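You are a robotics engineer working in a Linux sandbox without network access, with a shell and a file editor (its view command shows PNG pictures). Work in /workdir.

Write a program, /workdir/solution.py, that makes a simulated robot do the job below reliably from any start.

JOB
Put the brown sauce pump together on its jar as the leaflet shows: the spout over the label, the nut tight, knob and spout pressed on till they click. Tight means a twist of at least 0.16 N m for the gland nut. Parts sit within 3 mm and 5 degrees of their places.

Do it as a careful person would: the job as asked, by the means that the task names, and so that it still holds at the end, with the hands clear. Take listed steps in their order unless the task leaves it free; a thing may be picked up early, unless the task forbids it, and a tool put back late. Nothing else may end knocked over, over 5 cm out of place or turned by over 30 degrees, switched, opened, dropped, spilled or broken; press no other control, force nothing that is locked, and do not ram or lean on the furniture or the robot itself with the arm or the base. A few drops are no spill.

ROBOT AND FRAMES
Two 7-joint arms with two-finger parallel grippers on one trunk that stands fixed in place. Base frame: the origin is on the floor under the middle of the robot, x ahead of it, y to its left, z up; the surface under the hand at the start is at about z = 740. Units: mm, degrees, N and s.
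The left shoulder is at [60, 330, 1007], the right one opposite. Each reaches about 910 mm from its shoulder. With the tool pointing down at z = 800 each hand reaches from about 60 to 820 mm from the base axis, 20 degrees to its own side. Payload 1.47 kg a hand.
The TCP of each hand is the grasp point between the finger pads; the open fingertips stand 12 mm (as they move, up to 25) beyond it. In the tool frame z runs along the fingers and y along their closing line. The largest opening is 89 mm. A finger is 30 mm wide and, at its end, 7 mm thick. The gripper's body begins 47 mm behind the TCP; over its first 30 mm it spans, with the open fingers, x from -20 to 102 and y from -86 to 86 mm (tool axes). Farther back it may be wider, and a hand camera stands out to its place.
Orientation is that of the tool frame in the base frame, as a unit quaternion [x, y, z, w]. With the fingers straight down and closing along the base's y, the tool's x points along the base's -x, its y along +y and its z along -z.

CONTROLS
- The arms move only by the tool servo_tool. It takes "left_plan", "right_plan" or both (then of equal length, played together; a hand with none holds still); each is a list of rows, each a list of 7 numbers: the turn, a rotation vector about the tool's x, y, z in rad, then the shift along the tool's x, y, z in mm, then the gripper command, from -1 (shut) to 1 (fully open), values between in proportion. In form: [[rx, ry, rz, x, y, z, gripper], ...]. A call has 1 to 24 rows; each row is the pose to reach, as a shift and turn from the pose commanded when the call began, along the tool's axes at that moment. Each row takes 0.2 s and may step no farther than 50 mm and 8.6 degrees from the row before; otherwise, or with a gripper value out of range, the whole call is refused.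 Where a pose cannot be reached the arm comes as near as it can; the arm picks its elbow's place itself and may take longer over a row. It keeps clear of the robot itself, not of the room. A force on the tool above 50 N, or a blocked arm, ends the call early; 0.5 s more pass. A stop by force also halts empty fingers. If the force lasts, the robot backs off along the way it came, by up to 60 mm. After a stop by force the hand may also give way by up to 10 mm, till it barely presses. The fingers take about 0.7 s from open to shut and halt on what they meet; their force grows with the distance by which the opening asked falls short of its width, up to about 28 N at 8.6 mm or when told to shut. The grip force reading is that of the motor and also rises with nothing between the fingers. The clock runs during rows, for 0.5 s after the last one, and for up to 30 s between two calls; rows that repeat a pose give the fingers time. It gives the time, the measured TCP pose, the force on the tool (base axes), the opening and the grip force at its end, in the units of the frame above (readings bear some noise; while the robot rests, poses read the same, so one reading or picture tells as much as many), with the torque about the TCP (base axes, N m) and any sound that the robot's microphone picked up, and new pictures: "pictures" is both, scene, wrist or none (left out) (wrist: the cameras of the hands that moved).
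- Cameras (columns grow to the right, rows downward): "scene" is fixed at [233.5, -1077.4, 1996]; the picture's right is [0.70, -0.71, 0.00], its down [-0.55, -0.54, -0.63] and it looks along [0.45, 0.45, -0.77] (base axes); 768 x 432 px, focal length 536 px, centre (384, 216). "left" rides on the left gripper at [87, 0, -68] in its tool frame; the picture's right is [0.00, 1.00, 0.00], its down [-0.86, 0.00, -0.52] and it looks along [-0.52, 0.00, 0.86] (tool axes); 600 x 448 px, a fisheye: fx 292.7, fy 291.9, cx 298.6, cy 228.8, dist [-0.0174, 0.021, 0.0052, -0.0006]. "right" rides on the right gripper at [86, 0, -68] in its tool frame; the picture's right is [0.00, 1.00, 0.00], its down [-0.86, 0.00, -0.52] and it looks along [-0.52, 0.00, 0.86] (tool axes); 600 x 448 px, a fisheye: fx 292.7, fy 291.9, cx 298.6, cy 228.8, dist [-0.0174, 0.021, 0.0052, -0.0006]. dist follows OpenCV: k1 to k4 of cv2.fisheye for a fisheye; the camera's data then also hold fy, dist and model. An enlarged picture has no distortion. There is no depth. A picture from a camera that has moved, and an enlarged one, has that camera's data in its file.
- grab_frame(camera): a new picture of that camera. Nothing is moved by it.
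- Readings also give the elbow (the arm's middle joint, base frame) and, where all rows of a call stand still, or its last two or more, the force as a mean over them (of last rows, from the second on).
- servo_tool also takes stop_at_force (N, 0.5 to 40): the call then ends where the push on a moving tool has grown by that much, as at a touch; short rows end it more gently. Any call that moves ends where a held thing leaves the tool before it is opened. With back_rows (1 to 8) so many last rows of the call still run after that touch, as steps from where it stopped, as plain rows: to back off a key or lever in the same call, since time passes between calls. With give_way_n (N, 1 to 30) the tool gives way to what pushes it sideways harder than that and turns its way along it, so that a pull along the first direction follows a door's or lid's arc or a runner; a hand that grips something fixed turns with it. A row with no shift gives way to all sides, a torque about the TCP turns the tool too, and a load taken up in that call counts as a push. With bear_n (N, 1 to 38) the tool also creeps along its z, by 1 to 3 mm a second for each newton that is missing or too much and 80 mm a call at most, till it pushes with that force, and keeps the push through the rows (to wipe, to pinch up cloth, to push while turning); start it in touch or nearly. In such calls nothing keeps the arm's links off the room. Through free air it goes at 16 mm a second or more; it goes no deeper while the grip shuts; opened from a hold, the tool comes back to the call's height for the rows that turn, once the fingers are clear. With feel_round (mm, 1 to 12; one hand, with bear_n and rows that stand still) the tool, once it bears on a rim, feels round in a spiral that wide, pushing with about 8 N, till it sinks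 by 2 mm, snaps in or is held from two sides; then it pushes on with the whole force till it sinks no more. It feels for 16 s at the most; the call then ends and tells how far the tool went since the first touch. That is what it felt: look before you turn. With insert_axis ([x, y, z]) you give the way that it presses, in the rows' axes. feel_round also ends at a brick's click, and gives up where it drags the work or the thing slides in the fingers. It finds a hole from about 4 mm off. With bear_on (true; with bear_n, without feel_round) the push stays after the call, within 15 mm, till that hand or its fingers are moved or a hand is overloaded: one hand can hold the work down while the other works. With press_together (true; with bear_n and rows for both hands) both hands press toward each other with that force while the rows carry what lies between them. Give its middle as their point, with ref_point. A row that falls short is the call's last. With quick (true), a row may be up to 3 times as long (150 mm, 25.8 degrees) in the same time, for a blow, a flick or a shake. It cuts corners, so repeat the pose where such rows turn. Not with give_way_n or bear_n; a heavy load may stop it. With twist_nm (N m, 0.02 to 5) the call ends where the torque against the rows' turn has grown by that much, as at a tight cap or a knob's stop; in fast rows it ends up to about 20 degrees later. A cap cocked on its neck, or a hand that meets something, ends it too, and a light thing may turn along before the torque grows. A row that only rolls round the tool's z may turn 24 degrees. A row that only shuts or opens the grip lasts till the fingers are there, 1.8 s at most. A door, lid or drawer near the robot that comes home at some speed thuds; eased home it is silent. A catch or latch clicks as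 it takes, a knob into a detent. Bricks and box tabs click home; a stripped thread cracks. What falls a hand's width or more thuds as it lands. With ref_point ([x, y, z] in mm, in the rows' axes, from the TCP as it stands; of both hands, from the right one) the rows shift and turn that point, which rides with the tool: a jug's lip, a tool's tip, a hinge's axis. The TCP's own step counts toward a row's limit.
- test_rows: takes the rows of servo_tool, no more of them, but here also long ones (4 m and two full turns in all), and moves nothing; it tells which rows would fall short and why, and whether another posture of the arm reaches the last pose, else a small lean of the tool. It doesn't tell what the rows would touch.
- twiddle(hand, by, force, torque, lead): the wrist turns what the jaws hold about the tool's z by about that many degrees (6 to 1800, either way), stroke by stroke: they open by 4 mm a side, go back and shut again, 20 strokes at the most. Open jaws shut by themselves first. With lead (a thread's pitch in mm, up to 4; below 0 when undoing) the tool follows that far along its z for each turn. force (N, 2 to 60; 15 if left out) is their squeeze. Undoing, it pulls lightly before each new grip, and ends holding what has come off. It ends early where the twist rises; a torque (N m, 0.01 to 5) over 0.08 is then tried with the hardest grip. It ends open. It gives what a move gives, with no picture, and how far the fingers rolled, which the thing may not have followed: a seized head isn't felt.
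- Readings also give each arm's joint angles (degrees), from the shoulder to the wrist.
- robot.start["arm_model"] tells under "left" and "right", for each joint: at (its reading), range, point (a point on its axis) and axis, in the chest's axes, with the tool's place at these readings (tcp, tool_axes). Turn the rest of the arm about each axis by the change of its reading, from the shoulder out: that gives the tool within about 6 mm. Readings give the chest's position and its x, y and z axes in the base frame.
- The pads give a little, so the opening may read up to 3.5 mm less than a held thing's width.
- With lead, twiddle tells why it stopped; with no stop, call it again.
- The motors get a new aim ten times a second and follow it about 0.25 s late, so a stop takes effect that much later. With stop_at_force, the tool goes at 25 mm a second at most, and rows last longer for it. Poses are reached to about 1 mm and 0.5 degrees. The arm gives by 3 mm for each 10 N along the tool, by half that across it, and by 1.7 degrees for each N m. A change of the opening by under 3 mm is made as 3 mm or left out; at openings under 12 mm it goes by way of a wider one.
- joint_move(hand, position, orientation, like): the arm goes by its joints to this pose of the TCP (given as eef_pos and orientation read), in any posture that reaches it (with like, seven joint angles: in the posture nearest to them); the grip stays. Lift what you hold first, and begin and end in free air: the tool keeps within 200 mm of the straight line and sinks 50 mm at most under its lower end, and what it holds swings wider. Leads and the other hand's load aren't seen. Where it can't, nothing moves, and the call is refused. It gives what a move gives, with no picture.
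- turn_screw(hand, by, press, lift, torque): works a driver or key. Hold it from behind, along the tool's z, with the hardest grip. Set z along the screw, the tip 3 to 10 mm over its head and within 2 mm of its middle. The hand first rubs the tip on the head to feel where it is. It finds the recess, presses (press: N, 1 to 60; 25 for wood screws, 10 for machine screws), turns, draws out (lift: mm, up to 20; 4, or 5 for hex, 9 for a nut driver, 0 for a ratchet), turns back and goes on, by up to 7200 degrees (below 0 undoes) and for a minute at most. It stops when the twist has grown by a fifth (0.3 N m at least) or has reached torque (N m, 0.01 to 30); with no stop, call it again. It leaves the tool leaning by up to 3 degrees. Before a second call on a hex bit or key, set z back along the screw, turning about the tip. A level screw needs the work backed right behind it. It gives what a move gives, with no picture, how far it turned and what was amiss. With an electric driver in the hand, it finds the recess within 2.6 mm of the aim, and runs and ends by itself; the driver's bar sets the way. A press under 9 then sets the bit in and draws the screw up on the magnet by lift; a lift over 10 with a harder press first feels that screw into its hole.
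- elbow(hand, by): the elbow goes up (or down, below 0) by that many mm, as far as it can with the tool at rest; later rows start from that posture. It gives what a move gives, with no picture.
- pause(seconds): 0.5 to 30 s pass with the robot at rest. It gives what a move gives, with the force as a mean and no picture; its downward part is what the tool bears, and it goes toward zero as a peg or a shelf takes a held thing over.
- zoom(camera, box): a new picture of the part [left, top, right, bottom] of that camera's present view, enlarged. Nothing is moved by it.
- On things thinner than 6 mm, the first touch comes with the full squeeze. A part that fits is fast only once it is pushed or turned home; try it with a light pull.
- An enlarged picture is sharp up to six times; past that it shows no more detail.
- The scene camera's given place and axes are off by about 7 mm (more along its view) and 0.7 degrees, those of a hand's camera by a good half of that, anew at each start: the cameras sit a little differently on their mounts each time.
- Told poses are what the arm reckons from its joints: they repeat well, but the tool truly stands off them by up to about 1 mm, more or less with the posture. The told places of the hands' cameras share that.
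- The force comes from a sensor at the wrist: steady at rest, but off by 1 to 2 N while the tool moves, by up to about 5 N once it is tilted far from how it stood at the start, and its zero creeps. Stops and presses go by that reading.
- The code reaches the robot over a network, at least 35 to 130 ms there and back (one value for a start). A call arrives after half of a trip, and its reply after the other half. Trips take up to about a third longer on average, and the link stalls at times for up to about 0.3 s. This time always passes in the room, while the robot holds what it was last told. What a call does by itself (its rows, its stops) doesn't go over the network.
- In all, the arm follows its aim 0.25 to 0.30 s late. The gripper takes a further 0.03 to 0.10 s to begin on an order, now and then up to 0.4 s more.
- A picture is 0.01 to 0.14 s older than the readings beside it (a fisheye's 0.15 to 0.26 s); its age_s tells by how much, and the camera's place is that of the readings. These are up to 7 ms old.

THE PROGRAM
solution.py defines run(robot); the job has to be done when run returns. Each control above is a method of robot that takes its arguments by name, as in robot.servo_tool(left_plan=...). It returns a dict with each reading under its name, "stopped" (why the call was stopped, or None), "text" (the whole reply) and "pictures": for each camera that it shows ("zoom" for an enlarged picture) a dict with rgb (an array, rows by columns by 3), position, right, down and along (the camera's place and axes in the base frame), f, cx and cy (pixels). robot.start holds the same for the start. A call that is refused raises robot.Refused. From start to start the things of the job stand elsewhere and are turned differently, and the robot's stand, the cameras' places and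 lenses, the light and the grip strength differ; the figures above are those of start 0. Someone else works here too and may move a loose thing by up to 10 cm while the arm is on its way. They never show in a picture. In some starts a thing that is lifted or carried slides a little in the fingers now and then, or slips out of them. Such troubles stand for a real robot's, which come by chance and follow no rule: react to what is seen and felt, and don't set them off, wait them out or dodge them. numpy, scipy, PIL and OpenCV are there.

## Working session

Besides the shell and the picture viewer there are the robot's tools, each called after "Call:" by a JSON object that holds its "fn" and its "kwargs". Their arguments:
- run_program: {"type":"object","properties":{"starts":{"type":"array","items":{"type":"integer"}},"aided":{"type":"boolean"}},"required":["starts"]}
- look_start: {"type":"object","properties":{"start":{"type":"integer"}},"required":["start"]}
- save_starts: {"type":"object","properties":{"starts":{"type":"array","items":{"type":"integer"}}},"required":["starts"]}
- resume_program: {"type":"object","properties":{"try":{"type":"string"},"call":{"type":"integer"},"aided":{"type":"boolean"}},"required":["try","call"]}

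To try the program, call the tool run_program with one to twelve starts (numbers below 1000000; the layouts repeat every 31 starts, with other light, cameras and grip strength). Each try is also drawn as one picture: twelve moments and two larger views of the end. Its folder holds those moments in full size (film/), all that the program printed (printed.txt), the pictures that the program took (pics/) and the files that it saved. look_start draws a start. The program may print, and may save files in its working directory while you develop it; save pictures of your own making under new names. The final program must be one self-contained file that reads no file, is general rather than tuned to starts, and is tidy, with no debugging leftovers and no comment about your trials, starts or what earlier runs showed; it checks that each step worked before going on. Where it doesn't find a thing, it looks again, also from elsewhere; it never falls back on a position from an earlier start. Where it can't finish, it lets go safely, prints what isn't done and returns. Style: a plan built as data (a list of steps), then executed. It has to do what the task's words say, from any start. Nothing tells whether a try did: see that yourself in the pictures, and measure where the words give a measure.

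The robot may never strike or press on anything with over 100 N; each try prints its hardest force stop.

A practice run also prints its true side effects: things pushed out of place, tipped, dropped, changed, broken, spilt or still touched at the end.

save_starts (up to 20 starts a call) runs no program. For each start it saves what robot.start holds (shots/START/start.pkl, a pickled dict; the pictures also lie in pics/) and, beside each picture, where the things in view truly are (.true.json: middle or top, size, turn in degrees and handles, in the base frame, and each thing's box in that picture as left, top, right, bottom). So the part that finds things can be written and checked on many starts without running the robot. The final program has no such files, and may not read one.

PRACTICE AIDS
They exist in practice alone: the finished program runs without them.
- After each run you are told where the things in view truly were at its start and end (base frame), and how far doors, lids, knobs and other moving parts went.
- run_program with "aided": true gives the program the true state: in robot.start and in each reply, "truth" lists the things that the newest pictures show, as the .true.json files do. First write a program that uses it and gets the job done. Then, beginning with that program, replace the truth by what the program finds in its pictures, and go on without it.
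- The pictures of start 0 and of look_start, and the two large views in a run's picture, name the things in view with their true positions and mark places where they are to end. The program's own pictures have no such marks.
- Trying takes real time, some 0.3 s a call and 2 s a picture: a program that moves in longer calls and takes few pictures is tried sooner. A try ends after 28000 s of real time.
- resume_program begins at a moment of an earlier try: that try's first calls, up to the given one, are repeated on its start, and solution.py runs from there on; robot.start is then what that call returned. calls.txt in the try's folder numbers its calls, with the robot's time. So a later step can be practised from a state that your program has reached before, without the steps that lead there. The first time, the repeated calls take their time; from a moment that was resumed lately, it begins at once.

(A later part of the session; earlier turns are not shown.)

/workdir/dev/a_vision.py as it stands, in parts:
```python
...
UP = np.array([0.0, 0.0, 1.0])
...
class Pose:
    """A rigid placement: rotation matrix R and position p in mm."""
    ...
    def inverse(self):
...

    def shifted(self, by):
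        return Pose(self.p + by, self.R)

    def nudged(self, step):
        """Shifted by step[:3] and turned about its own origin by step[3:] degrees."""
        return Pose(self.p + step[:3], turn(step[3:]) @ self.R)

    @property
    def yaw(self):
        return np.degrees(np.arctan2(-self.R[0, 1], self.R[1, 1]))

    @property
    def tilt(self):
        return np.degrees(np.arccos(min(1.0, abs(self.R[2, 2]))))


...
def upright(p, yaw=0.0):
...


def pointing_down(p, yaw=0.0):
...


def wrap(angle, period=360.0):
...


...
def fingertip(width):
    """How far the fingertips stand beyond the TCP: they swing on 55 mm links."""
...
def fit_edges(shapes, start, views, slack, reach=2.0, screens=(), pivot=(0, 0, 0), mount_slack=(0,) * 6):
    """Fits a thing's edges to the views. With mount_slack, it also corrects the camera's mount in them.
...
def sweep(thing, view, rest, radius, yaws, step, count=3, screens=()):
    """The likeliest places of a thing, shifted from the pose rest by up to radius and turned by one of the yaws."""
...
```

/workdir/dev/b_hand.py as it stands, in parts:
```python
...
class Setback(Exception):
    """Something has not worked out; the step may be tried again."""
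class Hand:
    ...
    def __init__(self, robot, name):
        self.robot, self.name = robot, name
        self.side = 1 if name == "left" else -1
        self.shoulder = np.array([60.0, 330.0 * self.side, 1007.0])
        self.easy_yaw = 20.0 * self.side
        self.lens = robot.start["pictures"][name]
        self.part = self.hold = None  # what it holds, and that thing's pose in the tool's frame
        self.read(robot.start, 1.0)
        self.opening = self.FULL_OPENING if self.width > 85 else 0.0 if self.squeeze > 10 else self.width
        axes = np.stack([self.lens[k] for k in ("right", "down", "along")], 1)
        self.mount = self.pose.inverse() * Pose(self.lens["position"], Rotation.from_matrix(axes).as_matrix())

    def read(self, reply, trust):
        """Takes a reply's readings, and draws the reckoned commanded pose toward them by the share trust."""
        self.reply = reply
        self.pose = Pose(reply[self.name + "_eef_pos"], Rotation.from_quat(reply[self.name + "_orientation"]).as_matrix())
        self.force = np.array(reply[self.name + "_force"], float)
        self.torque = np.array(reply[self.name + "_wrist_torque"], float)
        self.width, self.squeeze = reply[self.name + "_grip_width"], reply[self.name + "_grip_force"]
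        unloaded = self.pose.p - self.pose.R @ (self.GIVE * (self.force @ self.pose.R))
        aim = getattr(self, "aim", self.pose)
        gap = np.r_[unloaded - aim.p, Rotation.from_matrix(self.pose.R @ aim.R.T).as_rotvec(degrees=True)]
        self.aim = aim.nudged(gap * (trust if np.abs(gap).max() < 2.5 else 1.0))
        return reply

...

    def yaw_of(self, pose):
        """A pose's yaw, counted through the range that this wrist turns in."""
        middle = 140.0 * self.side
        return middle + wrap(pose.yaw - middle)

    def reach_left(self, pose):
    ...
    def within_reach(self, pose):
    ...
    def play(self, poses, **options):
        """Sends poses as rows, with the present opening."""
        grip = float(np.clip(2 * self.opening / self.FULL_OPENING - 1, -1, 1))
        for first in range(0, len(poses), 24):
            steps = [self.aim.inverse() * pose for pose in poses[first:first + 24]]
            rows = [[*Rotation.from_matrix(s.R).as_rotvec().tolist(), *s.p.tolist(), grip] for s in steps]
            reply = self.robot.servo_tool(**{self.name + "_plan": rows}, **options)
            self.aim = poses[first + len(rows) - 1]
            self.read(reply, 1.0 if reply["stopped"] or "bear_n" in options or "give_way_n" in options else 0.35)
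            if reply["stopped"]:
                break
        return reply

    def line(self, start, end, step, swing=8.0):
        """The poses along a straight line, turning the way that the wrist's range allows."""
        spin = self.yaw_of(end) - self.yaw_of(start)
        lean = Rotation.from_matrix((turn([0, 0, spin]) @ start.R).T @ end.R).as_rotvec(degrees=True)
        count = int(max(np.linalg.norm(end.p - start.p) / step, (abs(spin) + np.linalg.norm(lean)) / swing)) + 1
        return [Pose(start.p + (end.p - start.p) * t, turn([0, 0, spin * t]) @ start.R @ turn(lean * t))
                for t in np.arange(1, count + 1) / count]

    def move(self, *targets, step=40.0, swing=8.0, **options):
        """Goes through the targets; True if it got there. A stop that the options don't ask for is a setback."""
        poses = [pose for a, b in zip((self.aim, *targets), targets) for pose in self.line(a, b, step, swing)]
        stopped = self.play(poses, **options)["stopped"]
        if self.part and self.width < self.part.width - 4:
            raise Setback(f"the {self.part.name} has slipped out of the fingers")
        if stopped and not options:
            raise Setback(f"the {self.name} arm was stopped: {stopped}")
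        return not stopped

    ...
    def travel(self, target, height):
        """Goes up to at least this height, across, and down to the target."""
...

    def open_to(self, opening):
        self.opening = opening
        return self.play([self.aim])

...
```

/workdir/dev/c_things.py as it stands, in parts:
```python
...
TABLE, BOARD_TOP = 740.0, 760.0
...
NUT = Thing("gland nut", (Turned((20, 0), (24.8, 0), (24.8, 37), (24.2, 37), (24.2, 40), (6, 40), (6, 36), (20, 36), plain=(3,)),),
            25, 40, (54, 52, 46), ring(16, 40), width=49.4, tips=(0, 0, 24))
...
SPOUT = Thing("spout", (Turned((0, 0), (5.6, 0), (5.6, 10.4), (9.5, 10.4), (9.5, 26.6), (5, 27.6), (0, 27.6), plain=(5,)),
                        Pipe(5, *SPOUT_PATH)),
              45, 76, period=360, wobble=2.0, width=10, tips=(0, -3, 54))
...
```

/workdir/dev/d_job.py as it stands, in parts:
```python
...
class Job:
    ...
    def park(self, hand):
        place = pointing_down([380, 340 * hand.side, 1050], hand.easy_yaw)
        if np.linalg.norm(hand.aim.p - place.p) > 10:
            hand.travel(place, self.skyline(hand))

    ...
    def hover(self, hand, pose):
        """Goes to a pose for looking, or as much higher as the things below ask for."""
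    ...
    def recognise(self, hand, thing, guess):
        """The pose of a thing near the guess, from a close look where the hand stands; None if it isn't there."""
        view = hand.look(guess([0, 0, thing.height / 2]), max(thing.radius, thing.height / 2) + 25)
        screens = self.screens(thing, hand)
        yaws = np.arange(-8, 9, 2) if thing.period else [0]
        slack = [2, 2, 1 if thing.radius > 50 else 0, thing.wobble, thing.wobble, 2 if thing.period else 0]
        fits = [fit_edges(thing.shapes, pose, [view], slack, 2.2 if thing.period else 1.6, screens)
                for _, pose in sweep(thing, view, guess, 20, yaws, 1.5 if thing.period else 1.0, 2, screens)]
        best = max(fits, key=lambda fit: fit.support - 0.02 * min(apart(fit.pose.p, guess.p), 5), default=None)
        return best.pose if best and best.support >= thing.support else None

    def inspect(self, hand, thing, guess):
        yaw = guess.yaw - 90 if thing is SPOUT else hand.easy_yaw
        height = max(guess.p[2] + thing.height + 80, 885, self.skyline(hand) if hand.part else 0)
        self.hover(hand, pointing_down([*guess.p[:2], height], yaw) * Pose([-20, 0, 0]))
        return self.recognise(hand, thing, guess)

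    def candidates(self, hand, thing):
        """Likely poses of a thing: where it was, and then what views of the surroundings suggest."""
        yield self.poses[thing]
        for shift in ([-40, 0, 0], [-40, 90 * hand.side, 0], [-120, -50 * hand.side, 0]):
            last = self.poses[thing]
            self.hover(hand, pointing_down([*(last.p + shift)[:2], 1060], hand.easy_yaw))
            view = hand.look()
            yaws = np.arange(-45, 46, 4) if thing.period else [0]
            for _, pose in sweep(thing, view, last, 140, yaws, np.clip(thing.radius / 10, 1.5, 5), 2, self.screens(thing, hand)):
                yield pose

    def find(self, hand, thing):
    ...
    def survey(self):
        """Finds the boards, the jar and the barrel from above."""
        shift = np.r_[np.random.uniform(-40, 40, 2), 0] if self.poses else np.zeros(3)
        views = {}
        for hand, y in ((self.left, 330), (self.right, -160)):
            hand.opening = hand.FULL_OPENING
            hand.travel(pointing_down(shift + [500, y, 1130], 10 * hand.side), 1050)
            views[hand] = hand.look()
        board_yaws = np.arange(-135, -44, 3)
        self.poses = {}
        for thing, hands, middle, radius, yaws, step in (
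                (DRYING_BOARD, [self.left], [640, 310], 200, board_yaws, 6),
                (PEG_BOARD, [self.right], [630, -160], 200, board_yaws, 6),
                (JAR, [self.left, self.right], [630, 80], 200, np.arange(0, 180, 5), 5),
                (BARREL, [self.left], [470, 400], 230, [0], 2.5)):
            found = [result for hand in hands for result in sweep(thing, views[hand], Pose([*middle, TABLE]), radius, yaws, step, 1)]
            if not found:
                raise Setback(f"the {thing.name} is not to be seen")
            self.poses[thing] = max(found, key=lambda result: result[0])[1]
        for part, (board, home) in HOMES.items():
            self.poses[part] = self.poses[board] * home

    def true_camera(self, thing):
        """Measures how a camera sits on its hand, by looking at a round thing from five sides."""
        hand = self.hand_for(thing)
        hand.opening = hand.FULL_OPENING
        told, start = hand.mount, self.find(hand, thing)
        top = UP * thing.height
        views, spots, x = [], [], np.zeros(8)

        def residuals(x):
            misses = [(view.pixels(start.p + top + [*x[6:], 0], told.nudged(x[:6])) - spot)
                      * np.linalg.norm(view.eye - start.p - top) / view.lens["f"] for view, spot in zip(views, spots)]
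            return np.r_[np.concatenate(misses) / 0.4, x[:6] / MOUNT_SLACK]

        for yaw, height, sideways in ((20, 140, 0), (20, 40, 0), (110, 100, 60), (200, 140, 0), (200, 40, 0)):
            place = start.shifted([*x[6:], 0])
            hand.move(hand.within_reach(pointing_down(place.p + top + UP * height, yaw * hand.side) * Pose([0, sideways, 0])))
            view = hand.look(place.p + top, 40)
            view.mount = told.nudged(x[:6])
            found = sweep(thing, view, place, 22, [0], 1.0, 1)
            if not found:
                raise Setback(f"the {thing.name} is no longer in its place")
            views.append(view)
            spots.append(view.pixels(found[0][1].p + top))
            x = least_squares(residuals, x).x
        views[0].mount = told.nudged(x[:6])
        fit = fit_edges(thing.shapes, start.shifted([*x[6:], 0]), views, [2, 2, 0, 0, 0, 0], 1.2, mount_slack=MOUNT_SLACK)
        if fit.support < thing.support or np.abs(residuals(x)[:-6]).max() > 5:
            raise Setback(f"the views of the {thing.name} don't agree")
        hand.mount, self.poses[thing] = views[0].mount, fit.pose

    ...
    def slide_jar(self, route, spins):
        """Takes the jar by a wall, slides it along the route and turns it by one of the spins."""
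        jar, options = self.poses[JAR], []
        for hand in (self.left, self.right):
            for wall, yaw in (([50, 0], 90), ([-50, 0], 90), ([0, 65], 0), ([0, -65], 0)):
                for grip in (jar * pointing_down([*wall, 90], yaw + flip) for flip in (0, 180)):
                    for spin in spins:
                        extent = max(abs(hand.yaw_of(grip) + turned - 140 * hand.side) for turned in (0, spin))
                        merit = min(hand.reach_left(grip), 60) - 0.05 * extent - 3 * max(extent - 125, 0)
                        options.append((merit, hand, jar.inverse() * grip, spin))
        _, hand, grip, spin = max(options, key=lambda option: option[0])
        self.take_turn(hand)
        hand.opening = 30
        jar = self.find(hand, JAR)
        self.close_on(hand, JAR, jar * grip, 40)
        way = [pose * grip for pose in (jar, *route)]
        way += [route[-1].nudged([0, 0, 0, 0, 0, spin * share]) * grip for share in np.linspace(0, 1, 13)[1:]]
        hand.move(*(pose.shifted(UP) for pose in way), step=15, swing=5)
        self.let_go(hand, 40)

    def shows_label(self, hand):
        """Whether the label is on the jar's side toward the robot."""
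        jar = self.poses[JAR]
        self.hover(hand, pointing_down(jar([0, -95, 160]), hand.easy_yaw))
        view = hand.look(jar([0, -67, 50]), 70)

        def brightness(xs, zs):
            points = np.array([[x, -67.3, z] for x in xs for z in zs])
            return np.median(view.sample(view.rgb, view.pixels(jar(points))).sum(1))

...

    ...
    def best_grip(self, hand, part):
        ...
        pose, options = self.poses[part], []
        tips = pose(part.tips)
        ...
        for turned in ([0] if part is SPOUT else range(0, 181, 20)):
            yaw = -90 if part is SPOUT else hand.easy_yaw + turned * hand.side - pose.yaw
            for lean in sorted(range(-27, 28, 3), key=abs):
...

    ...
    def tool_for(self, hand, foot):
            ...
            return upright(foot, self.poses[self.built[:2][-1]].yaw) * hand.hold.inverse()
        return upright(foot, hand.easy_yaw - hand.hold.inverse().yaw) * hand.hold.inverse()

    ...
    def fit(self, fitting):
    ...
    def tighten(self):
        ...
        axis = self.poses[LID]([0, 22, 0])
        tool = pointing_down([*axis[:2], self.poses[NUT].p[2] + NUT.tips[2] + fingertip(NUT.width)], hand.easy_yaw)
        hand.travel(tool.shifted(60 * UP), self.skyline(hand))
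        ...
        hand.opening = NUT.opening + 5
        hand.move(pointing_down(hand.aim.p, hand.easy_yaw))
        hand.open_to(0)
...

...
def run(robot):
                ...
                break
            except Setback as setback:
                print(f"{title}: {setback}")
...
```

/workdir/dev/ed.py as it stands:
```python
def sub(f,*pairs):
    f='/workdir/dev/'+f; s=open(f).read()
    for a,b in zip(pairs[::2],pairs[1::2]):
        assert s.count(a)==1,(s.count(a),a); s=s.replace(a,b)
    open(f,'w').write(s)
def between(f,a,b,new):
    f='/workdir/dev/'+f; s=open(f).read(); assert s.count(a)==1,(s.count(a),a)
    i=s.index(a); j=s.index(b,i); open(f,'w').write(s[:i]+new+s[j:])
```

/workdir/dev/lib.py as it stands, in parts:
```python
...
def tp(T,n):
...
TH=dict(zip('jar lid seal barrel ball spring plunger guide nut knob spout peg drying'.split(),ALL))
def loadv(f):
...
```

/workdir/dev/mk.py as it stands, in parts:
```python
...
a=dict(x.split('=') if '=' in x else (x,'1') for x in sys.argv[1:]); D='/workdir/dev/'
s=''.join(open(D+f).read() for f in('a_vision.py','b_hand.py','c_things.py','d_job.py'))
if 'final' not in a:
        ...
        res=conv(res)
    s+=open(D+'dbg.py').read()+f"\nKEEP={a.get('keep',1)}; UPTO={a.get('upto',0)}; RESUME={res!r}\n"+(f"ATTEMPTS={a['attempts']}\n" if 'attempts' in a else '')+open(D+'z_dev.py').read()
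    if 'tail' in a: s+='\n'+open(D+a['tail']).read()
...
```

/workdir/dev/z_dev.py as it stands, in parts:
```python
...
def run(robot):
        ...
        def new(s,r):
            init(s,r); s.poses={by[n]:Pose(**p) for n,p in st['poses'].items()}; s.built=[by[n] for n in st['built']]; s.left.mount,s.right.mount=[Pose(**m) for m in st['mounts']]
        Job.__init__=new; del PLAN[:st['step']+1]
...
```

```bash
cd /workdir/dev; cat > t9.py <<'E'
from lib import *
for r in ('025_start4','025_start6','025_start1','025_start2','025_start3','025_start5'):
    for f in sorted(glob.glob(f'/workdir/runs/{r}/v00[1-4]_barrel_recognise.pkl')):
        (v,),n,start,screens,T=loadv(f); th=TH[n]; o=[]
        for s,pose in sweep(th,v,start,20,[0],1.0,3):
            a=fit_edges(th.shapes,pose,[v],[2,2,0,0,0,0],1.6)
            b=fit_edges(th.shapes,pose,[v],[3,3,4,.5,.5,0],3.0)
            o.append(f'{s:.2f} {a.support:.2f} {b.support:.2f} {(b.pose.p-tp(T,n).p).round(1)}')
        print(r,f[-25:-21],o)
E
python3 t9.py
```

```text
025_start4 v001 ['0.24 0.38 0.80 [-7.1 -0.4 12.2]', '0.20 0.23 0.35 [-0.6  1.  -1.3]', '0.15 0.29 0.41 [-4.2  1.  -2.8]']
025_start4 v002 ['0.27 0.41 0.79 [-7.2 -0.4 12.1]', '0.18 0.26 0.35 [-1.4  1.2 -2.7]', '0.16 0.27 0.27 [  5.5   1.  -11.4]']
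025_start4 v003 ['0.28 0.41 0.79 [-7.  -0.8 12.5]', '0.19 0.26 0.33 [-3.7 -1.8 -2.4]', '0.17 0.29 0.32 [  1.8   6.  -12.2]']
025_start4 v004 ['0.24 0.36 0.81 [-7.6 -0.6 12.2]', '0.17 0.24 0.30 [-0.  -1.3 -2.6]', '0.15 0.26 0.30 [  3.7   7.5 -14. ]']
025_start6 v001 ['0.28 0.43 0.72 [ 3.3 -0.6 -6.1]', '0.13 0.22 0.36 [ 1.7 -2.   2.9]', '0.12 0.28 0.72 [ 3.3 -0.6 -6.1]']
025_start6 v002 ['0.27 0.45 0.77 [ 3.4 -0.7 -6.2]', '0.14 0.23 0.25 [ 3.8  2.  -3.1]', '0.13 0.27 0.76 [ 3.4 -0.7 -6.2]']
025_start6 v003 ['0.27 0.50 0.69 [ 3.3 -0.7 -6.7]', '0.14 0.31 0.33 [-2.4 -4.5  5. ]', '0.13 0.33 0.32 [-2.  -1.1 -1.7]']
025_start6 v004 ['0.26 0.52 0.78 [ 3.5 -0.2 -6.5]', '0.14 0.42 0.77 [ 3.5 -0.2 -6.5]', '0.13 0.29 0.36 [ 0.9 -0.4 -6.3]']
025_start1 v001 ['0.42 0.70 0.76 [ 2.  -1.3 -0.5]', '0.18 0.33 0.76 [ 2.  -1.3 -0.6]', '0.14 0.26 0.76 [ 2.  -1.3 -0.5]']
025_start2 v001 ['0.31 0.43 0.85 [-3.5  0.7  5.8]', '0.18 0.32 0.85 [-3.5  0.7  5.8]', '0.17 0.30 0.65 [-4.9  3.1  5.9]']
025_start2 v002 ['0.30 0.48 0.86 [-3.7  1.1  6.1]', '0.18 0.35 0.85 [-3.7  1.1  6.1]', '0.16 0.31 0.33 [ -0.3   5.7 -10.3]']
025_start2 v003 ['0.32 0.51 0.84 [-3.7  0.9  6.1]', '0.18 0.32 0.84 [-3.7  0.9  6. ]', '0.16 0.30 0.63 [-3.3  3.3  5. ]']
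025_start3 v001 ['0.39 0.72 0.85 [3.5 2.7 2.7]', '0.14 0.27 0.85 [3.5 2.7 2.7]', '0.13 0.30 0.84 [3.5 2.7 2.7]']
025_start5 v001 ['0.38 0.70 0.80 [ 2.3 -0.7  1.7]', '0.19 0.29 0.70 [0.5 0.4 2.1]', '0.18 0.30 0.70 [0.5 0.4 2.1]']
```

```bash
cd /workdir/dev; python3 - <<'E'
from ed import *
sub('b_hand.py',
"""        self.easy_yaw = 20.0 * self.side
""","""        self.doubt = np.array([1, 1, 4, 0.5, 0.5, 0])  # what a fit has to allow for till the camera's mount is measured
""",
"""    def yaw_of(self, pose):
        \"\"\"A pose's yaw, counted through the range that this wrist turns in.\"\"\"
        middle = 140.0 * self.side
        return middle + wrap(pose.yaw - middle)
""","""    def bearing(self, point):
        \"\"\"The direction of a point from the shoulder.\"\"\"
        return np.degrees(np.arctan2(point[1] - self.shoulder[1], point[0] - self.shoulder[0]))

    def easy_yaw(self, point):
        \"\"\"A yaw that the wrist reaches over a point, with the camera on the robot's side of it.\"\"\"
        return self.side * max(20.0, self.side * self.bearing(point) + 25.0)

    def above(self, point, height):
        return pointing_down([*point[:2], height], self.easy_yaw(point))

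    def winding(self, pose):
        \"\"\"How far the wrist is turned from the middle of its range at a pose.\"\"\"
        return wrap(pose.yaw - self.bearing(pose.p) - 168.0 * self.side)

    def yaw_of(self, pose):
        \"\"\"A pose's yaw, counted through the range that the wrist turns in.\"\"\"
        return self.winding(pose) + self.bearing(pose.p) + 168.0 * self.side
""",
"""            self.read(reply, 1.0 if reply["stopped"] or "bear_n" in options or "give_way_n" in options else 0.35)
            if reply["stopped"]:
                break
""","""            self.read(reply, 1.0 if reply["stopped"] or "bear_n" in options or "give_way_n" in options else 0.35)
            if reply["stopped"]:
                break
            if "out of reach" in reply["text"] and self.aim.distance(poses[first + len(rows) - 1]) > 1:
                raise Setback(f"the {self.name} arm does not reach that far")
""",
"def line(self, start, end, step, swing=8.0):","def line(self, start, end, step, swing):",
"def move(self, *targets, step=40.0, swing=8.0, **options):","def move(self, *targets, step=40.0, swing=7.5, **options):",
"""    def open_to(self, opening):""","""    def unwind(self, target):
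        \"\"\"Goes to a pose by the joints, into the posture from which the wrist turns freely.\"\"\"
        self.read(self.robot.joint_move(hand=self.name, position=target.p.tolist(), like=self.POSTURE,
                                        orientation=Rotation.from_matrix(target.R).as_quat().tolist()), 1.0)

    def open_to(self, opening):""",
"""    GIVE = ""","""    POSTURE = [20, -20, -15, 120, -5, 78, -150]
    GIVE = """)
sub('a_vision.py',"""    @property
    def yaw(self):""","""    def step_to(self, other):
        \"\"\"The step by which this pose is nudged to the other.\"\"\"
        return np.r_[other.p - self.p, Rotation.from_matrix(other.R @ self.R.T).as_rotvec(degrees=True)]

    def distance(self, other):
        \"\"\"The largest difference from another pose, in mm or degrees.\"\"\"
        return np.abs(self.step_to(other)).max()

    @property
    def yaw(self):""")
sub('b_hand.py',"""        unloaded = self.pose.p - self.pose.R @ (self.GIVE * (self.force @ self.pose.R))
        aim = getattr(self, "aim", self.pose)
        gap = np.r_[unloaded - aim.p, Rotation.from_matrix(self.pose.R @ aim.R.T).as_rotvec(degrees=True)]
        self.aim = aim.nudged(gap * (trust if np.abs(gap).max() < 2.5 else 1.0))
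""","""        unloaded = self.pose * Pose(-self.GIVE * (self.force @ self.pose.R))
        aim = getattr(self, "aim", unloaded)
        self.aim = aim.nudged(aim.step_to(unloaded) * (trust if aim.distance(unloaded) < 2.5 else 1.0))
""")
sub('d_job.py',
"""        place = pointing_down([380, 340 * hand.side, 1050], hand.easy_yaw)
        if np""","""        place = hand.above([380, 340 * hand.side], 1050)
        if np""",
"""        slack = [2, 2, 1 if thing.radius > 50 else 0, thing.wobble, thing.wobble, 2 if thing.period else 0]
        fits = [fit_edges(thing.shapes, pose, [view], slack, 2.2 if thing.period else 1.6, screens)
""","""        slack = hand.doubt + [2, 2, 1 if thing.radius > 50 else 0, thing.wobble, thing.wobble, 2 if thing.period else 0]
        fits = [fit_edges(thing.shapes, pose, [view], slack, (2.2 if thing.period else 1.6) + hand.doubt[2] / 3, screens)
""",
"yaw = guess.yaw - 90 if thing is SPOUT else hand.easy_yaw\n","yaw = guess.yaw - 90 if thing is SPOUT else hand.easy_yaw(guess.p)\n",
"self.hover(hand, pointing_down([*(last.p + shift)[:2], 1060], hand.easy_yaw))","self.hover(hand, hand.above(last.p + shift, 1060))",
"""            hand.travel(pointing_down(shift + [500, y, 1130], 10 * hand.side), 1050)
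""","""            hand.unwind(pointing_down(shift + [500, y, 1130], 10 * hand.side))
""",
"""        told, start = hand.mount, self.find(hand, thing)
""","""        told, level = hand.mount, self.poses[thing].p[2]
        start = self.poses[thing] = upright([*self.find(hand, thing).p[:2], level])
""",
"""        for yaw, height, sideways in ((20, 140, 0), (20, 40, 0), (110, 100, 60), (200, 140, 0), (200, 40, 0)):
            place = start.shifted([*x[6:], 0])
            hand.move(hand.within_reach(pointing_down(place.p + top + UP * height, yaw * hand.side) * Pose([0, sideways, 0])))
""","""        for turned, height, sideways in ((0, 140, 0), (0, 40, 0), (90, 100, 60), (180, 140, 0), (180, 40, 0)):
            place = start.shifted([*x[6:], 0])
            tool = pointing_down(place.p + top + UP * height, hand.easy_yaw(place.p) + turned * hand.side)
            hand.move(hand.within_reach(tool * Pose([0, sideways, 0])))
""",
"hand.mount, self.poses[thing] = views[0].mount, fit.pose","hand.mount, hand.doubt, self.poses[thing] = views[0].mount, np.zeros(6), fit.pose",
"""                        extent = max(abs(hand.yaw_of(grip) + turned - 140 * hand.side) for turned in (0, spin))
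""","""                        swept = hand.bearing(route[-1].p) - hand.bearing(jar.p)
                        extent = max(abs(hand.winding(grip) + turned) for turned in (0, -swept, spin - swept))
""",
"self.hover(hand, pointing_down(jar([0, -95, 160]), hand.easy_yaw))","self.hover(hand, hand.above(jar([0, -95, 0]), TABLE + 160))",
"hand.easy_yaw + turned * hand.side - pose.yaw","hand.easy_yaw(tips) + turned * hand.side - pose.yaw",
"hand.easy_yaw - hand.hold.inverse().yaw","hand.easy_yaw(foot) - hand.hold.inverse().yaw",
"tool = pointing_down([*axis[:2], self.poses[NUT].p[2] + NUT.tips[2] + fingertip(NUT.width)], hand.easy_yaw)","tool = hand.above(axis, self.poses[NUT].p[2] + NUT.tips[2] + fingertip(NUT.width))",
"hand.move(pointing_down(hand.aim.p, hand.easy_yaw))","hand.move(hand.above(hand.aim.p, hand.aim.p[2]))",
"except Setback as setback:","except (Setback, robot.Refused) as setback:")
sub('z_dev.py',"s.left.mount,s.right.mount=[Pose(**m) for m in st['mounts']]","s.left.mount,s.right.mount=[Pose(**m) for m in st['mounts']]; s.left.doubt=s.right.doubt=np.zeros(6)")
E
grep -n "easy_yaw" *_*.py | grep -v "easy_yaw(" ; cd ..; python3 dev/mk.py attempts=3
```

```text
(no output)
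```

Call:
{"fn": "run_program", "kwargs": {"starts": [1,4,6,7,8,9,10,11,12,13,14,19], "aided": true}}

```text
start 1: the program ran to its end; ended at 172 s after 104 calls; force stops 0; side effects: none; picture: runs/026_start1/film.png
truly, at the start (base frame, mm): brown sauce jar middle [544.0, 160.0, 787.0], turned 84.0 degrees; sauce pump lid middle [609.0, 362.0, 774.0], turned -114.0 degrees; barrel seal middle [487.0, -17.0, 765.0], turned -81.0 degrees; pump barrel middle [442.0, 483.0, 797.0], turned 52.0 degrees; valve ball middle [473.0, 389.0, 774.0], turned -114.0 degrees; pump spring middle [605.0, -124.0, 790.0], turned -81.0 degrees; pump plunger middle [694.0, -110.0, 795.0], turned -81.0 degrees; rod guide middle [498.0, -86.0, 768.0], turned -81.0 degrees; gland nut middle [564.0, -24.0, 780.0], turned -81.0 degrees; plunger knob middle [514.0, -152.0, 774.0], turned -81.0 degrees; pump spout middle [651.0, -5.0, 784.0], turned -81.0 degrees; blue peg board middle [597.0, -70.0, 761.0], turned -81.0 degrees
truly, at the end (base frame, mm): brown sauce jar middle [375.0, 84.0, 787.0], turned 90.0 degrees; sauce pump lid middle [609.0, 362.0, 774.0], turned -114.0 degrees; barrel seal middle [487.0, -17.0, 765.0], turned -81.0 degrees; pump barrel middle [442.0, 483.0, 797.0], turned 52.0 degrees; valve ball middle [473.0, 389.0, 774.0], turned -114.0 degrees; pump spring middle [605.0, -124.0, 790.0], turned -81.0 degrees; pump plunger middle [694.0, -110.0, 795.0], turned -81.0 degrees; rod guide middle [498.0, -86.0, 768.0], turned -81.0 degrees; gland nut middle [564.0, -24.0, 780.0], turned -81.0 degrees; plunger knob middle [514.0, -152.0, 774.0], turned -81.0 degrees; pump spout middle [651.0, -5.0, 784.0], turned -81.0 degrees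; blue peg board middle [597.0, -70.0, 761.0], turned -81.0 degrees; blue drying board middle [576.0, 399.0, 754.0], turned -114.0 degrees
stand the jar ready: the right arm does not reach that far
stand the jar ready: the right arm does not reach that far
stand the jar ready: the right arm does not reach that far
Not done: stand the jar ready; lay the lid on the jar; put the seal in the neck; hang the barrel in the seal; drop the ball in the barrel; put the spring in the barrel; stand the plunger on the spring; slide the guide down the rod; set the nut on the neck; tighten the nut; press the knob on; press the spout in; take the hands away

start 4: the program ran to its end; ended at 632 s after 458 calls; force stops 0; side effects: none; picture: runs/026_start4/film.png
truly, at the start (base frame, mm): brown sauce jar middle [682.0, -28.0, 787.0], turned 95.0 degrees; sauce pump lid middle [705.0, 230.0, 774.0], turned -90.0 degrees; barrel seal middle [520.0, -154.0, 765.0], turned -88.0 degrees; pump barrel middle [376.0, 303.0, 797.0], turned 0.0 degrees; valve ball middle [570.0, 200.0, 774.0], turned -90.0 degrees; pump spring middle [625.0, -275.0, 790.0], turned -88.0 degrees; pump plunger middle [715.0, -271.0, 795.0], turned -88.0 degrees; rod guide middle [523.0, -224.0, 768.0], turned -88.0 degrees; gland nut middle [596.0, -171.0, 780.0], turned -88.0 degrees; plunger knob middle [531.0, -291.0, 774.0], turned -88.0 degrees; pump spout middle [684.0, -162.0, 784.0], turned -88.0 degrees; blue peg board middle [623.0, -220.0, 761.0], turned -88.0 degrees; blue drying board middle [660.0, 250.0, 754.0], turned -90.0 degrees
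truly, at the end (base frame, mm): brown sauce jar middle [395.0, 35.0, 787.0], turned -91.0 degrees; sauce pump lid middle [396.0, 35.0, 841.0], turned -90.0 degrees; barrel seal middle [419.0, 35.0, 852.0], turned -93.0 degrees; pump barrel middle [420.0, 35.0, 815.0], turned 0.0 degrees; valve ball middle [420.0, 35.0, 770.0], turned -78.0 degrees; pump spring middle [419.0, 35.0, 794.0], turned -108.0 degrees; pump plunger middle [419.0, 35.0, 874.0], turned -89.0 degrees; rod guide middle [419.0, 35.0, 874.0], turned -89.0 degrees; gland nut middle [418.0, 35.0, 867.0], turned -86.0 degrees; plunger knob middle [418.0, 36.0, 925.0], turned -87.0 degrees; pump spout middle [325.0, 35.0, 878.0], turned -90.0 degrees; blue peg board middle [623.0, -220.0, 761.0], turned -88.0 degrees; blue drying board middle [660.0, 250.0, 754.0], turned -90.0 degrees
The pump is put together.

start 6: the program ran to its end; ended at 630 s after 459 calls; force stops 0; side effects: none; picture: runs/026_start6/film.png
truly, at the start (base frame, mm): brown sauce jar middle [554.0, 128.0, 787.0], turned 5.0 degrees; sauce pump lid middle [622.0, 316.0, 774.0], turned -97.0 degrees; barrel seal middle [486.0, -43.0, 765.0], turned -90.0 degrees; pump barrel middle [382.0, 401.0, 797.0], turned 178.0 degrees; valve ball middle [484.0, 302.0, 774.0], turned -97.0 degrees; pump spring middle [586.0, -168.0, 790.0], turned -90.0 degrees; pump plunger middle [676.0, -169.0, 795.0], turned -90.0 degrees; rod guide middle [486.0, -113.0, 768.0], turned -90.0 degrees; gland nut middle [561.0, -63.0, 780.0], turned -90.0 degrees; plunger knob middle [491.0, -181.0, 774.0], turned -90.0 degrees; pump spout middle [650.0, -59.0, 784.0], turned -90.0 degrees; blue peg board middle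 [586.0, -113.0, 761.0], turned -90.0 degrees; blue drying board middle [579.0, 341.0, 754.0], turned -97.0 degrees
truly, at the end (base frame, mm): brown sauce jar middle [375.0, 65.0, 787.0], turned -90.0 degrees; sauce pump lid middle [376.0, 66.0, 841.0], turned -89.0 degrees; barrel seal middle [398.0, 66.0, 852.0], turned 72.0 degrees; pump barrel middle [398.0, 67.0, 815.0], turned 163.0 degrees; valve ball middle [398.0, 67.0, 770.0], turned -147.0 degrees; pump spring middle [398.0, 67.0, 794.0], turned -98.0 degrees; pump plunger middle [398.0, 67.0, 873.0], turned -90.0 degrees; rod guide middle [398.0, 67.0, 874.0], turned -87.0 degrees; gland nut middle [398.0, 66.0, 867.0], turned -90.0 degrees; plunger knob middle [397.0, 67.0, 925.0], turned -89.0 degrees; pump spout middle [650.0, -59.0, 784.0], turned -90.0 degrees; blue peg board middle [586.0, -113.0, 761.0], turned -90.0 degrees; sauce pump leaflet middle [856.0, 90.0, 873.0], turned -92.0 degrees; blue drying board middle [579.0, 341.0, 754.0], turned -97.0 degrees
press the spout in: the right arm does not reach that far
press the spout in: the right arm does not reach that far
press the spout in: the right arm does not reach that far
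Not done: press the spout in; take the hands away

start 7: the program ran to its end; ended at 613 s after 411 calls; force stops 0; side effects: none; picture: runs/026_start7/film.png
truly, at the start (base frame, mm): brown sauce jar middle [678.0, 175.0, 787.0], turned 158.0 degrees; sauce pump lid middle [705.0, 380.0, 774.0], turned -90.0 degrees; barrel seal middle [528.0, -26.0, 765.0], turned -91.0 degrees; pump barrel middle [534.0, 564.0, 797.0], turned 41.0 degrees; valve ball middle [570.0, 350.0, 774.0], turned -90.0 degrees; pump spring middle [626.0, -153.0, 790.0], turned -91.0 degrees; pump plunger middle [716.0, -155.0, 795.0], turned -91.0 degrees; rod guide middle [527.0, -96.0, 768.0], turned -91.0 degrees; gland nut middle [603.0, -48.0, 780.0], turned -91.0 degrees; plunger knob middle [531.0, -164.0, 774.0], turned -91.0 degrees; pump spout middle [691.0, -44.0, 784.0], turned -91.0 degrees; blue drying board middle [660.0, 400.0, 754.0], turned -90.0 degrees; blue peg board middle [627.0, -98.0, 761.0], turned -91.0 degrees
truly, at the end (base frame, mm): brown sauce jar middle [384.0, 36.0, 787.0], turned -90.0 degrees; sauce pump lid middle [384.0, 37.0, 841.0], turned -90.0 degrees; barrel seal middle [406.0, 37.0, 852.0], turned 57.0 degrees; pump barrel middle [406.0, 37.0, 815.0], turned 10.0 degrees; valve ball middle [406.0, 37.0, 770.0], turned -72.0 degrees; pump spring middle [405.0, 37.0, 794.0], turned -98.0 degrees; pump plunger middle [406.0, 37.0, 873.0], turned -91.0 degrees; rod guide middle [406.0, 37.0, 874.0], turned -88.0 degrees; gland nut middle [406.0, 37.0, 867.0], turned -87.0 degrees; plunger knob middle [406.0, 37.0, 925.0], turned -91.0 degrees; pump spout middle [692.0, -44.0, 784.0], turned -91.0 degrees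; blue peg board middle [627.0, -98.0, 761.0], turned -91.0 degrees; sauce pump leaflet middle [937.0, 168.0, 873.0], turned -85.0 degrees; blue drying board middle [660.0, 400.0, 754.0], turned -90.0 degrees
press the spout in: the right arm does not reach that far
press the spout in: the right arm does not reach that far
press the spout in: the right arm does not reach that far
Not done: press the spout in; take the hands away

start 8: the program ran to its end; ended at 640 s after 458 calls; force stops 0; side effects: none; picture: runs/026_start8/film.png
truly, at the start (base frame, mm): brown sauce jar middle [590.0, 61.0, 787.0], turned -50.0 degrees; sauce pump lid middle [655.0, 330.0, 774.0], turned -90.0 degrees; barrel seal middle [458.0, -134.0, 765.0], turned -78.0 degrees; pump barrel middle [397.0, 284.0, 797.0], turned -147.0 degrees; valve ball middle [520.0, 300.0, 774.0], turned -90.0 degrees; pump spring middle [581.0, -236.0, 790.0], turned -78.0 degrees; pump plunger middle [669.0, -218.0, 795.0], turned -78.0 degrees; rod guide middle [472.0, -202.0, 768.0], turned -78.0 degrees; gland nut middle [535.0, -138.0, 780.0], turned -78.0 degrees; plunger knob middle [490.0, -268.0, 774.0], turned -78.0 degrees; pump spout middle [621.0, -116.0, 784.0], turned -78.0 degrees; blue peg board middle [570.0, -182.0, 761.0], turned -78.0 degrees; blue drying board middle [610.0, 350.0, 754.0], turned -90.0 degrees
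truly, at the end (base frame, mm): brown sauce jar middle [395.0, 36.0, 787.0], turned -90.0 degrees; sauce pump lid middle [395.0, 37.0, 841.0], turned -89.0 degrees; barrel seal middle [417.0, 37.0, 852.0], turned -76.0 degrees; pump barrel middle [417.0, 37.0, 815.0], turned -147.0 degrees; valve ball middle [417.0, 37.0, 770.0], turned -65.0 degrees; pump spring middle [416.0, 37.0, 794.0], turned -88.0 degrees; pump plunger middle [417.0, 37.0, 873.0], turned -79.0 degrees; rod guide middle [417.0, 38.0, 874.0], turned -80.0 degrees; gland nut middle [417.0, 37.0, 867.0], turned -75.0 degrees; plunger knob middle [417.0, 37.0, 925.0], turned -79.0 degrees; pump spout middle [323.0, 36.0, 878.0], turned -89.0 degrees; blue drying board middle [610.0, 350.0, 754.0], turned -90.0 degrees; blue peg board middle [570.0, -182.0, 761.0], turned -78.0 degrees
The pump is put together.

start 9: the program ran to its end; ended at 765 s after 543 calls; force stops 0; side effects: none; picture: runs/026_start9/film.png
truly, at the start (base frame, mm): brown sauce jar middle [714.0, 0.0, 787.0], turned -177.0 degrees; sauce pump lid middle [755.0, 230.0, 774.0], turned -90.0 degrees; barrel seal middle [567.0, -189.0, 765.0], turned -91.0 degrees; pump barrel middle [551.0, 347.0, 797.0], turned -118.0 degrees; valve ball middle [620.0, 200.0, 774.0], turned -90.0 degrees; pump spring middle [665.0, -316.0, 790.0], turned -91.0 degrees; pump plunger middle [755.0, -317.0, 795.0], turned -91.0 degrees; rod guide middle [566.0, -259.0, 768.0], turned -91.0 degrees; gland nut middle [642.0, -210.0, 780.0], turned -91.0 degrees; plunger knob middle [570.0, -327.0, 774.0], turned -91.0 degrees; pump spout middle [731.0, -207.0, 784.0], turned -91.0 degrees; blue drying board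 middle [710.0, 250.0, 754.0], turned -90.0 degrees
truly, at the end (base frame, mm): brown sauce jar middle [396.0, 34.0, 787.0], turned -90.0 degrees; sauce pump lid middle [396.0, 34.0, 841.0], turned -91.0 degrees; barrel seal middle [418.0, 34.0, 852.0], turned -95.0 degrees; pump barrel middle [417.0, 34.0, 815.0], turned -125.0 degrees; valve ball middle [417.0, 34.0, 770.0], turned -114.0 degrees; pump spring middle [417.0, 34.0, 794.0], turned -89.0 degrees; pump plunger middle [418.0, 34.0, 873.0], turned -92.0 degrees; rod guide middle [417.0, 34.0, 874.0], turned -87.0 degrees; gland nut middle [418.0, 34.0, 867.0], turned -108.0 degrees; plunger knob middle [418.0, 34.0, 925.0], turned -86.0 degrees; pump spout middle [324.0, 34.0, 878.0], turned -90.0 degrees; blue peg board middle [666.0, -261.0, 761.0], turned -91.0 degrees
The pump is put together.

start 10: the program ran to its end; ended at 643 s after 459 calls; force stops 0; side effects: none; picture: runs/026_start10/film.png
truly, at the start (base frame, mm): brown sauce jar middle [710.0, 105.0, 787.0], turned 32.0 degrees; sauce pump lid middle [755.0, 330.0, 774.0], turned -90.0 degrees; barrel seal middle [597.0, -64.0, 765.0], turned -103.0 degrees; pump barrel middle [435.0, 282.0, 797.0], turned 167.0 degrees; valve ball middle [620.0, 300.0, 774.0], turned -90.0 degrees; pump spring middle [667.0, -208.0, 790.0], turned -103.0 degrees; pump plunger middle [754.0, -229.0, 795.0], turned -103.0 degrees; rod guide middle [581.0, -132.0, 768.0], turned -103.0 degrees; gland nut middle [666.0, -100.0, 780.0], turned -103.0 degrees; plunger knob middle [571.0, -200.0, 774.0], turned -103.0 degrees; pump spout middle [753.0, -115.0, 784.0], turned -103.0 degrees
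truly, at the end (base frame, mm): brown sauce jar middle [395.0, 36.0, 787.0], turned -89.0 degrees; sauce pump lid middle [394.0, 37.0, 841.0], turned -89.0 degrees; barrel seal middle [417.0, 38.0, 852.0], turned -95.0 degrees; pump barrel middle [417.0, 38.0, 815.0], turned 169.0 degrees; valve ball middle [417.0, 38.0, 770.0], turned 161.0 degrees; pump spring middle [417.0, 38.0, 794.0], turned -84.0 degrees; pump plunger middle [416.0, 38.0, 873.0], turned -96.0 degrees; rod guide middle [416.0, 38.0, 874.0], turned -103.0 degrees; gland nut middle [416.0, 38.0, 867.0], turned -97.0 degrees; plunger knob middle [416.0, 38.0, 925.0], turned -103.0 degrees; pump spout middle [323.0, 36.0, 878.0], turned -89.0 degrees; blue drying board middle [710.0, 350.0, 754.0], turned -90.0 degrees
The pump is put together.

start 11: the program ran to its end; ended at 650 s after 479 calls; force stops 0; side effects: none; picture: runs/026_start11/film.png
truly, at the start (base frame, mm): brown sauce jar middle [645.0, 53.0, 787.0], turned -1.0 degrees; sauce pump lid middle [651.0, 274.0, 774.0], turned -90.0 degrees; barrel seal middle [475.0, -132.0, 765.0], turned -84.0 degrees; pump barrel middle [394.0, 366.0, 797.0], turned 112.0 degrees; valve ball middle [516.0, 245.0, 774.0], turned -90.0 degrees; pump spring middle [587.0, -246.0, 790.0], turned -84.0 degrees; pump plunger middle [677.0, -237.0, 795.0], turned -84.0 degrees; rod guide middle [482.0, -202.0, 768.0], turned -84.0 degrees; gland nut middle [552.0, -144.0, 780.0], turned -84.0 degrees; plunger knob middle [494.0, -269.0, 774.0], turned -84.0 degrees; pump spout middle [639.0, -130.0, 784.0], turned -84.0 degrees; blue peg board middle [582.0, -191.0, 761.0], turned -84.0 degrees; blue drying board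 middle [607.0, 294.0, 754.0], turned -90.0 degrees
truly, at the end (base frame, mm): brown sauce jar middle [394.0, 33.0, 787.0], turned -89.0 degrees; sauce pump lid middle [394.0, 34.0, 841.0], turned -88.0 degrees; barrel seal middle [415.0, 35.0, 852.0], turned -89.0 degrees; pump barrel middle [415.0, 36.0, 815.0], turned 101.0 degrees; valve ball middle [415.0, 36.0, 770.0], turned -23.0 degrees; pump spring middle [414.0, 35.0, 794.0], turned -107.0 degrees; pump plunger middle [415.0, 35.0, 873.0], turned -83.0 degrees; rod guide middle [415.0, 35.0, 874.0], turned -85.0 degrees; gland nut middle [416.0, 35.0, 867.0], turned -84.0 degrees; plunger knob middle [415.0, 35.0, 925.0], turned -84.0 degrees; pump spout middle [322.0, 31.0, 878.0], turned -88.0 degrees; blue drying board middle [607.0, 295.0, 754.0], turned -90.0 degrees; blue peg board middle [582.0, -191.0, 761.0], turned -84.0 degrees
The pump is put together.

start 12: the program ran to its end; ended at 588 s after 416 calls; force stops 0; side effects: none; picture: runs/026_start12/film.png
truly, at the start (base frame, mm): brown sauce jar middle [647.0, 128.0, 787.0], turned 58.0 degrees; sauce pump lid middle [705.0, 380.0, 774.0], turned -90.0 degrees; barrel seal middle [517.0, -41.0, 765.0], turned -92.0 degrees; pump barrel middle [503.0, 364.0, 797.0], turned -16.0 degrees; valve ball middle [570.0, 350.0, 774.0], turned -90.0 degrees; pump spring middle [612.0, -170.0, 790.0], turned -92.0 degrees; pump plunger middle [702.0, -174.0, 795.0], turned -92.0 degrees; rod guide middle [514.0, -111.0, 768.0], turned -92.0 degrees; gland nut middle [591.0, -64.0, 780.0], turned -92.0 degrees; plunger knob middle [517.0, -180.0, 774.0], turned -92.0 degrees; pump spout middle [680.0, -63.0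, 784.0], turned -92.0 degrees; blue drying board middle [660.0, 400.0, 754.0], turned -90.0 degrees; blue peg board middle [614.0, -115.0, 761.0], turned -92.0 degrees
truly, at the end (base frame, mm): brown sauce jar middle [393.0, 37.0, 787.0], turned -91.0 degrees; sauce pump lid middle [393.0, 37.0, 841.0], turned -90.0 degrees; barrel seal middle [415.0, 38.0, 852.0], turned -33.0 degrees; pump barrel middle [415.0, 38.0, 815.0], turned -25.0 degrees; valve ball middle [415.0, 38.0, 770.0], turned -101.0 degrees; pump spring middle [415.0, 38.0, 794.0], turned -87.0 degrees; pump plunger middle [416.0, 38.0, 873.0], turned -91.0 degrees; rod guide middle [415.0, 38.0, 874.0], turned -32.0 degrees; gland nut middle [415.0, 37.0, 867.0], turned -93.0 degrees; plunger knob middle [415.0, 38.0, 925.0], turned -91.0 degrees; pump spout middle [680.0, -63.0, 784.0], turned -92.0 degrees; blue peg board middle [614.0, -115.0, 761.0], turned -92.0 degrees; sauce pump leaflet middle [949.0, 151.0, 873.0], turned -87.0 degrees; blue drying board middle [660.0, 400.0, 754.0], turned -90.0 degrees
true the right camera: the rod guide is no longer in its place
press the spout in: the right arm does not reach that far
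press the spout in: the right arm does not reach that far
press the spout in: the right arm does not reach that far
Not done: press the spout in; take the hands away

start 13: the program ran to its end; ended at 638 s after 463 calls; force stops 0; side effects: none; picture: runs/026_start13/film.png
truly, at the start (base frame, mm): brown sauce jar middle [588.0, 58.0, 787.0], turned -77.0 degrees; sauce pump lid middle [652.0, 337.0, 774.0], turned -90.0 degrees; barrel seal middle [483.0, -132.0, 765.0], turned -82.0 degrees; pump barrel middle [450.0, 416.0, 797.0], turned -85.0 degrees; valve ball middle [517.0, 307.0, 774.0], turned -90.0 degrees; pump spring middle [599.0, -243.0, 790.0], turned -82.0 degrees; pump plunger middle [689.0, -231.0, 795.0], turned -82.0 degrees; rod guide middle [493.0, -202.0, 768.0], turned -82.0 degrees; gland nut middle [560.0, -142.0, 780.0], turned -82.0 degrees; plunger knob middle [507.0, -268.0, 774.0], turned -82.0 degrees; pump spout middle [648.0, -125.0, 784.0], turned -82.0 degrees; blue peg board middle [592.0, -188.0, 761.0], turned -82.0 degrees
truly, at the end (base frame, mm): brown sauce jar middle [395.0, 35.0, 787.0], turned -89.0 degrees; sauce pump lid middle [396.0, 36.0, 841.0], turned -90.0 degrees; barrel seal middle [418.0, 36.0, 852.0], turned -89.0 degrees; pump barrel middle [417.0, 36.0, 815.0], turned -103.0 degrees; valve ball middle [417.0, 36.0, 770.0], turned -90.0 degrees; pump spring middle [418.0, 36.0, 794.0], turned -97.0 degrees; pump plunger middle [417.0, 36.0, 873.0], turned -82.0 degrees; rod guide middle [418.0, 37.0, 874.0], turned -89.0 degrees; gland nut middle [418.0, 36.0, 867.0], turned -79.0 degrees; plunger knob middle [417.0, 36.0, 925.0], turned -83.0 degrees; pump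 spout middle [325.0, 35.0, 878.0], turned -89.0 degrees; blue drying board middle [607.0, 357.0, 754.0], turned -90.0 degrees; blue peg board middle [592.0, -188.0, 761.0], turned -82.0 degrees
The pump is put together.

start 14: the program ran to its end; ended at 621 s after 440 calls; force stops 0; side effects: none; picture: runs/026_start14/film.png
truly, at the start (base frame, mm): brown sauce jar middle [606.0, 210.0, 787.0], turned -149.0 degrees; sauce pump lid middle [655.0, 430.0, 774.0], turned -90.0 degrees; barrel seal middle [487.0, 50.0, 765.0], turned -107.0 degrees; pump barrel middle [396.0, 417.0, 797.0], turned 114.0 degrees; valve ball middle [520.0, 400.0, 774.0], turned -90.0 degrees; pump spring middle [547.0, -99.0, 790.0], turned -107.0 degrees; pump plunger middle [633.0, -125.0, 795.0], turned -107.0 degrees; rod guide middle [467.0, -17.0, 768.0], turned -107.0 degrees; gland nut middle [553.0, 9.0, 780.0], turned -107.0 degrees; plunger knob middle [452.0, -83.0, 774.0], turned -107.0 degrees; pump spout middle [639.0, -12.0, 784.0], turned -107.0 degrees; blue peg board middle [563.0, -46.0, 761.0], turned -107.0 degrees
truly, at the end (base frame, mm): brown sauce jar middle [376.0, 145.0, 787.0], turned -90.0 degrees; sauce pump lid middle [376.0, 147.0, 841.0], turned -90.0 degrees; barrel seal middle [399.0, 148.0, 852.0], turned 60.0 degrees; pump barrel middle [398.0, 148.0, 815.0], turned 97.0 degrees; valve ball middle [398.0, 148.0, 770.0], turned -173.0 degrees; pump spring middle [399.0, 148.0, 794.0], turned -100.0 degrees; pump plunger middle [398.0, 148.0, 873.0], turned -106.0 degrees; rod guide middle [399.0, 148.0, 874.0], turned -108.0 degrees; gland nut middle [398.0, 147.0, 867.0], turned -103.0 degrees; plunger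 knob middle [399.0, 148.0, 925.0], turned -107.0 degrees; pump spout middle [305.0, 146.0, 878.0], turned -90.0 degrees; blue drying board middle [610.0, 450.0, 754.0], turned -90.0 degrees
The pump is put together.

start 19: the program ran to its end; ended at 669 s after 487 calls; force stops 0; side effects: none; picture: runs/026_start19/film.png
truly, at the start (base frame, mm): brown sauce jar middle [644.0, 70.0, 787.0], turned -62.0 degrees; sauce pump lid middle [755.0, 280.0, 774.0], turned -90.0 degrees; barrel seal middle [569.0, -145.0, 765.0], turned -86.0 degrees; pump barrel middle [529.0, 262.0, 797.0], turned -119.0 degrees; valve ball middle [620.0, 250.0, 774.0], turned -90.0 degrees; pump spring middle [678.0, -262.0, 790.0], turned -86.0 degrees; pump plunger middle [768.0, -255.0, 795.0], turned -86.0 degrees; rod guide middle [574.0, -214.0, 768.0], turned -86.0 degrees; gland nut middle [645.0, -159.0, 780.0], turned -86.0 degrees; plunger knob middle [584.0, -282.0, 774.0], turned -86.0 degrees; pump spout middle [733.0, -147.0, 784.0], turned -86.0 degrees; blue peg board middle [674.0, -207.0, 761.0], turned -86.0 degrees
truly, at the end (base frame, mm): brown sauce jar middle [394.0, 40.0, 787.0], turned -92.0 degrees; sauce pump lid middle [394.0, 40.0, 841.0], turned -90.0 degrees; barrel seal middle [416.0, 40.0, 852.0], turned -92.0 degrees; pump barrel middle [415.0, 40.0, 815.0], turned -120.0 degrees; valve ball middle [415.0, 40.0, 770.0], turned -54.0 degrees; pump spring middle [415.0, 41.0, 794.0], turned -105.0 degrees; pump plunger middle [416.0, 40.0, 873.0], turned -90.0 degrees; rod guide middle [415.0, 40.0, 874.0], turned -91.0 degrees; gland nut middle [416.0, 40.0, 867.0], turned -86.0 degrees; plunger knob middle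 [416.0, 40.0, 925.0], turned -86.0 degrees; pump spout middle [323.0, 40.0, 878.0], turned -90.0 degrees; blue peg board middle [674.0, -207.0, 761.0], turned -86.0 degrees; blue drying board middle [710.0, 300.0, 754.0], turned -90.0 degrees
The pump is put together.
```

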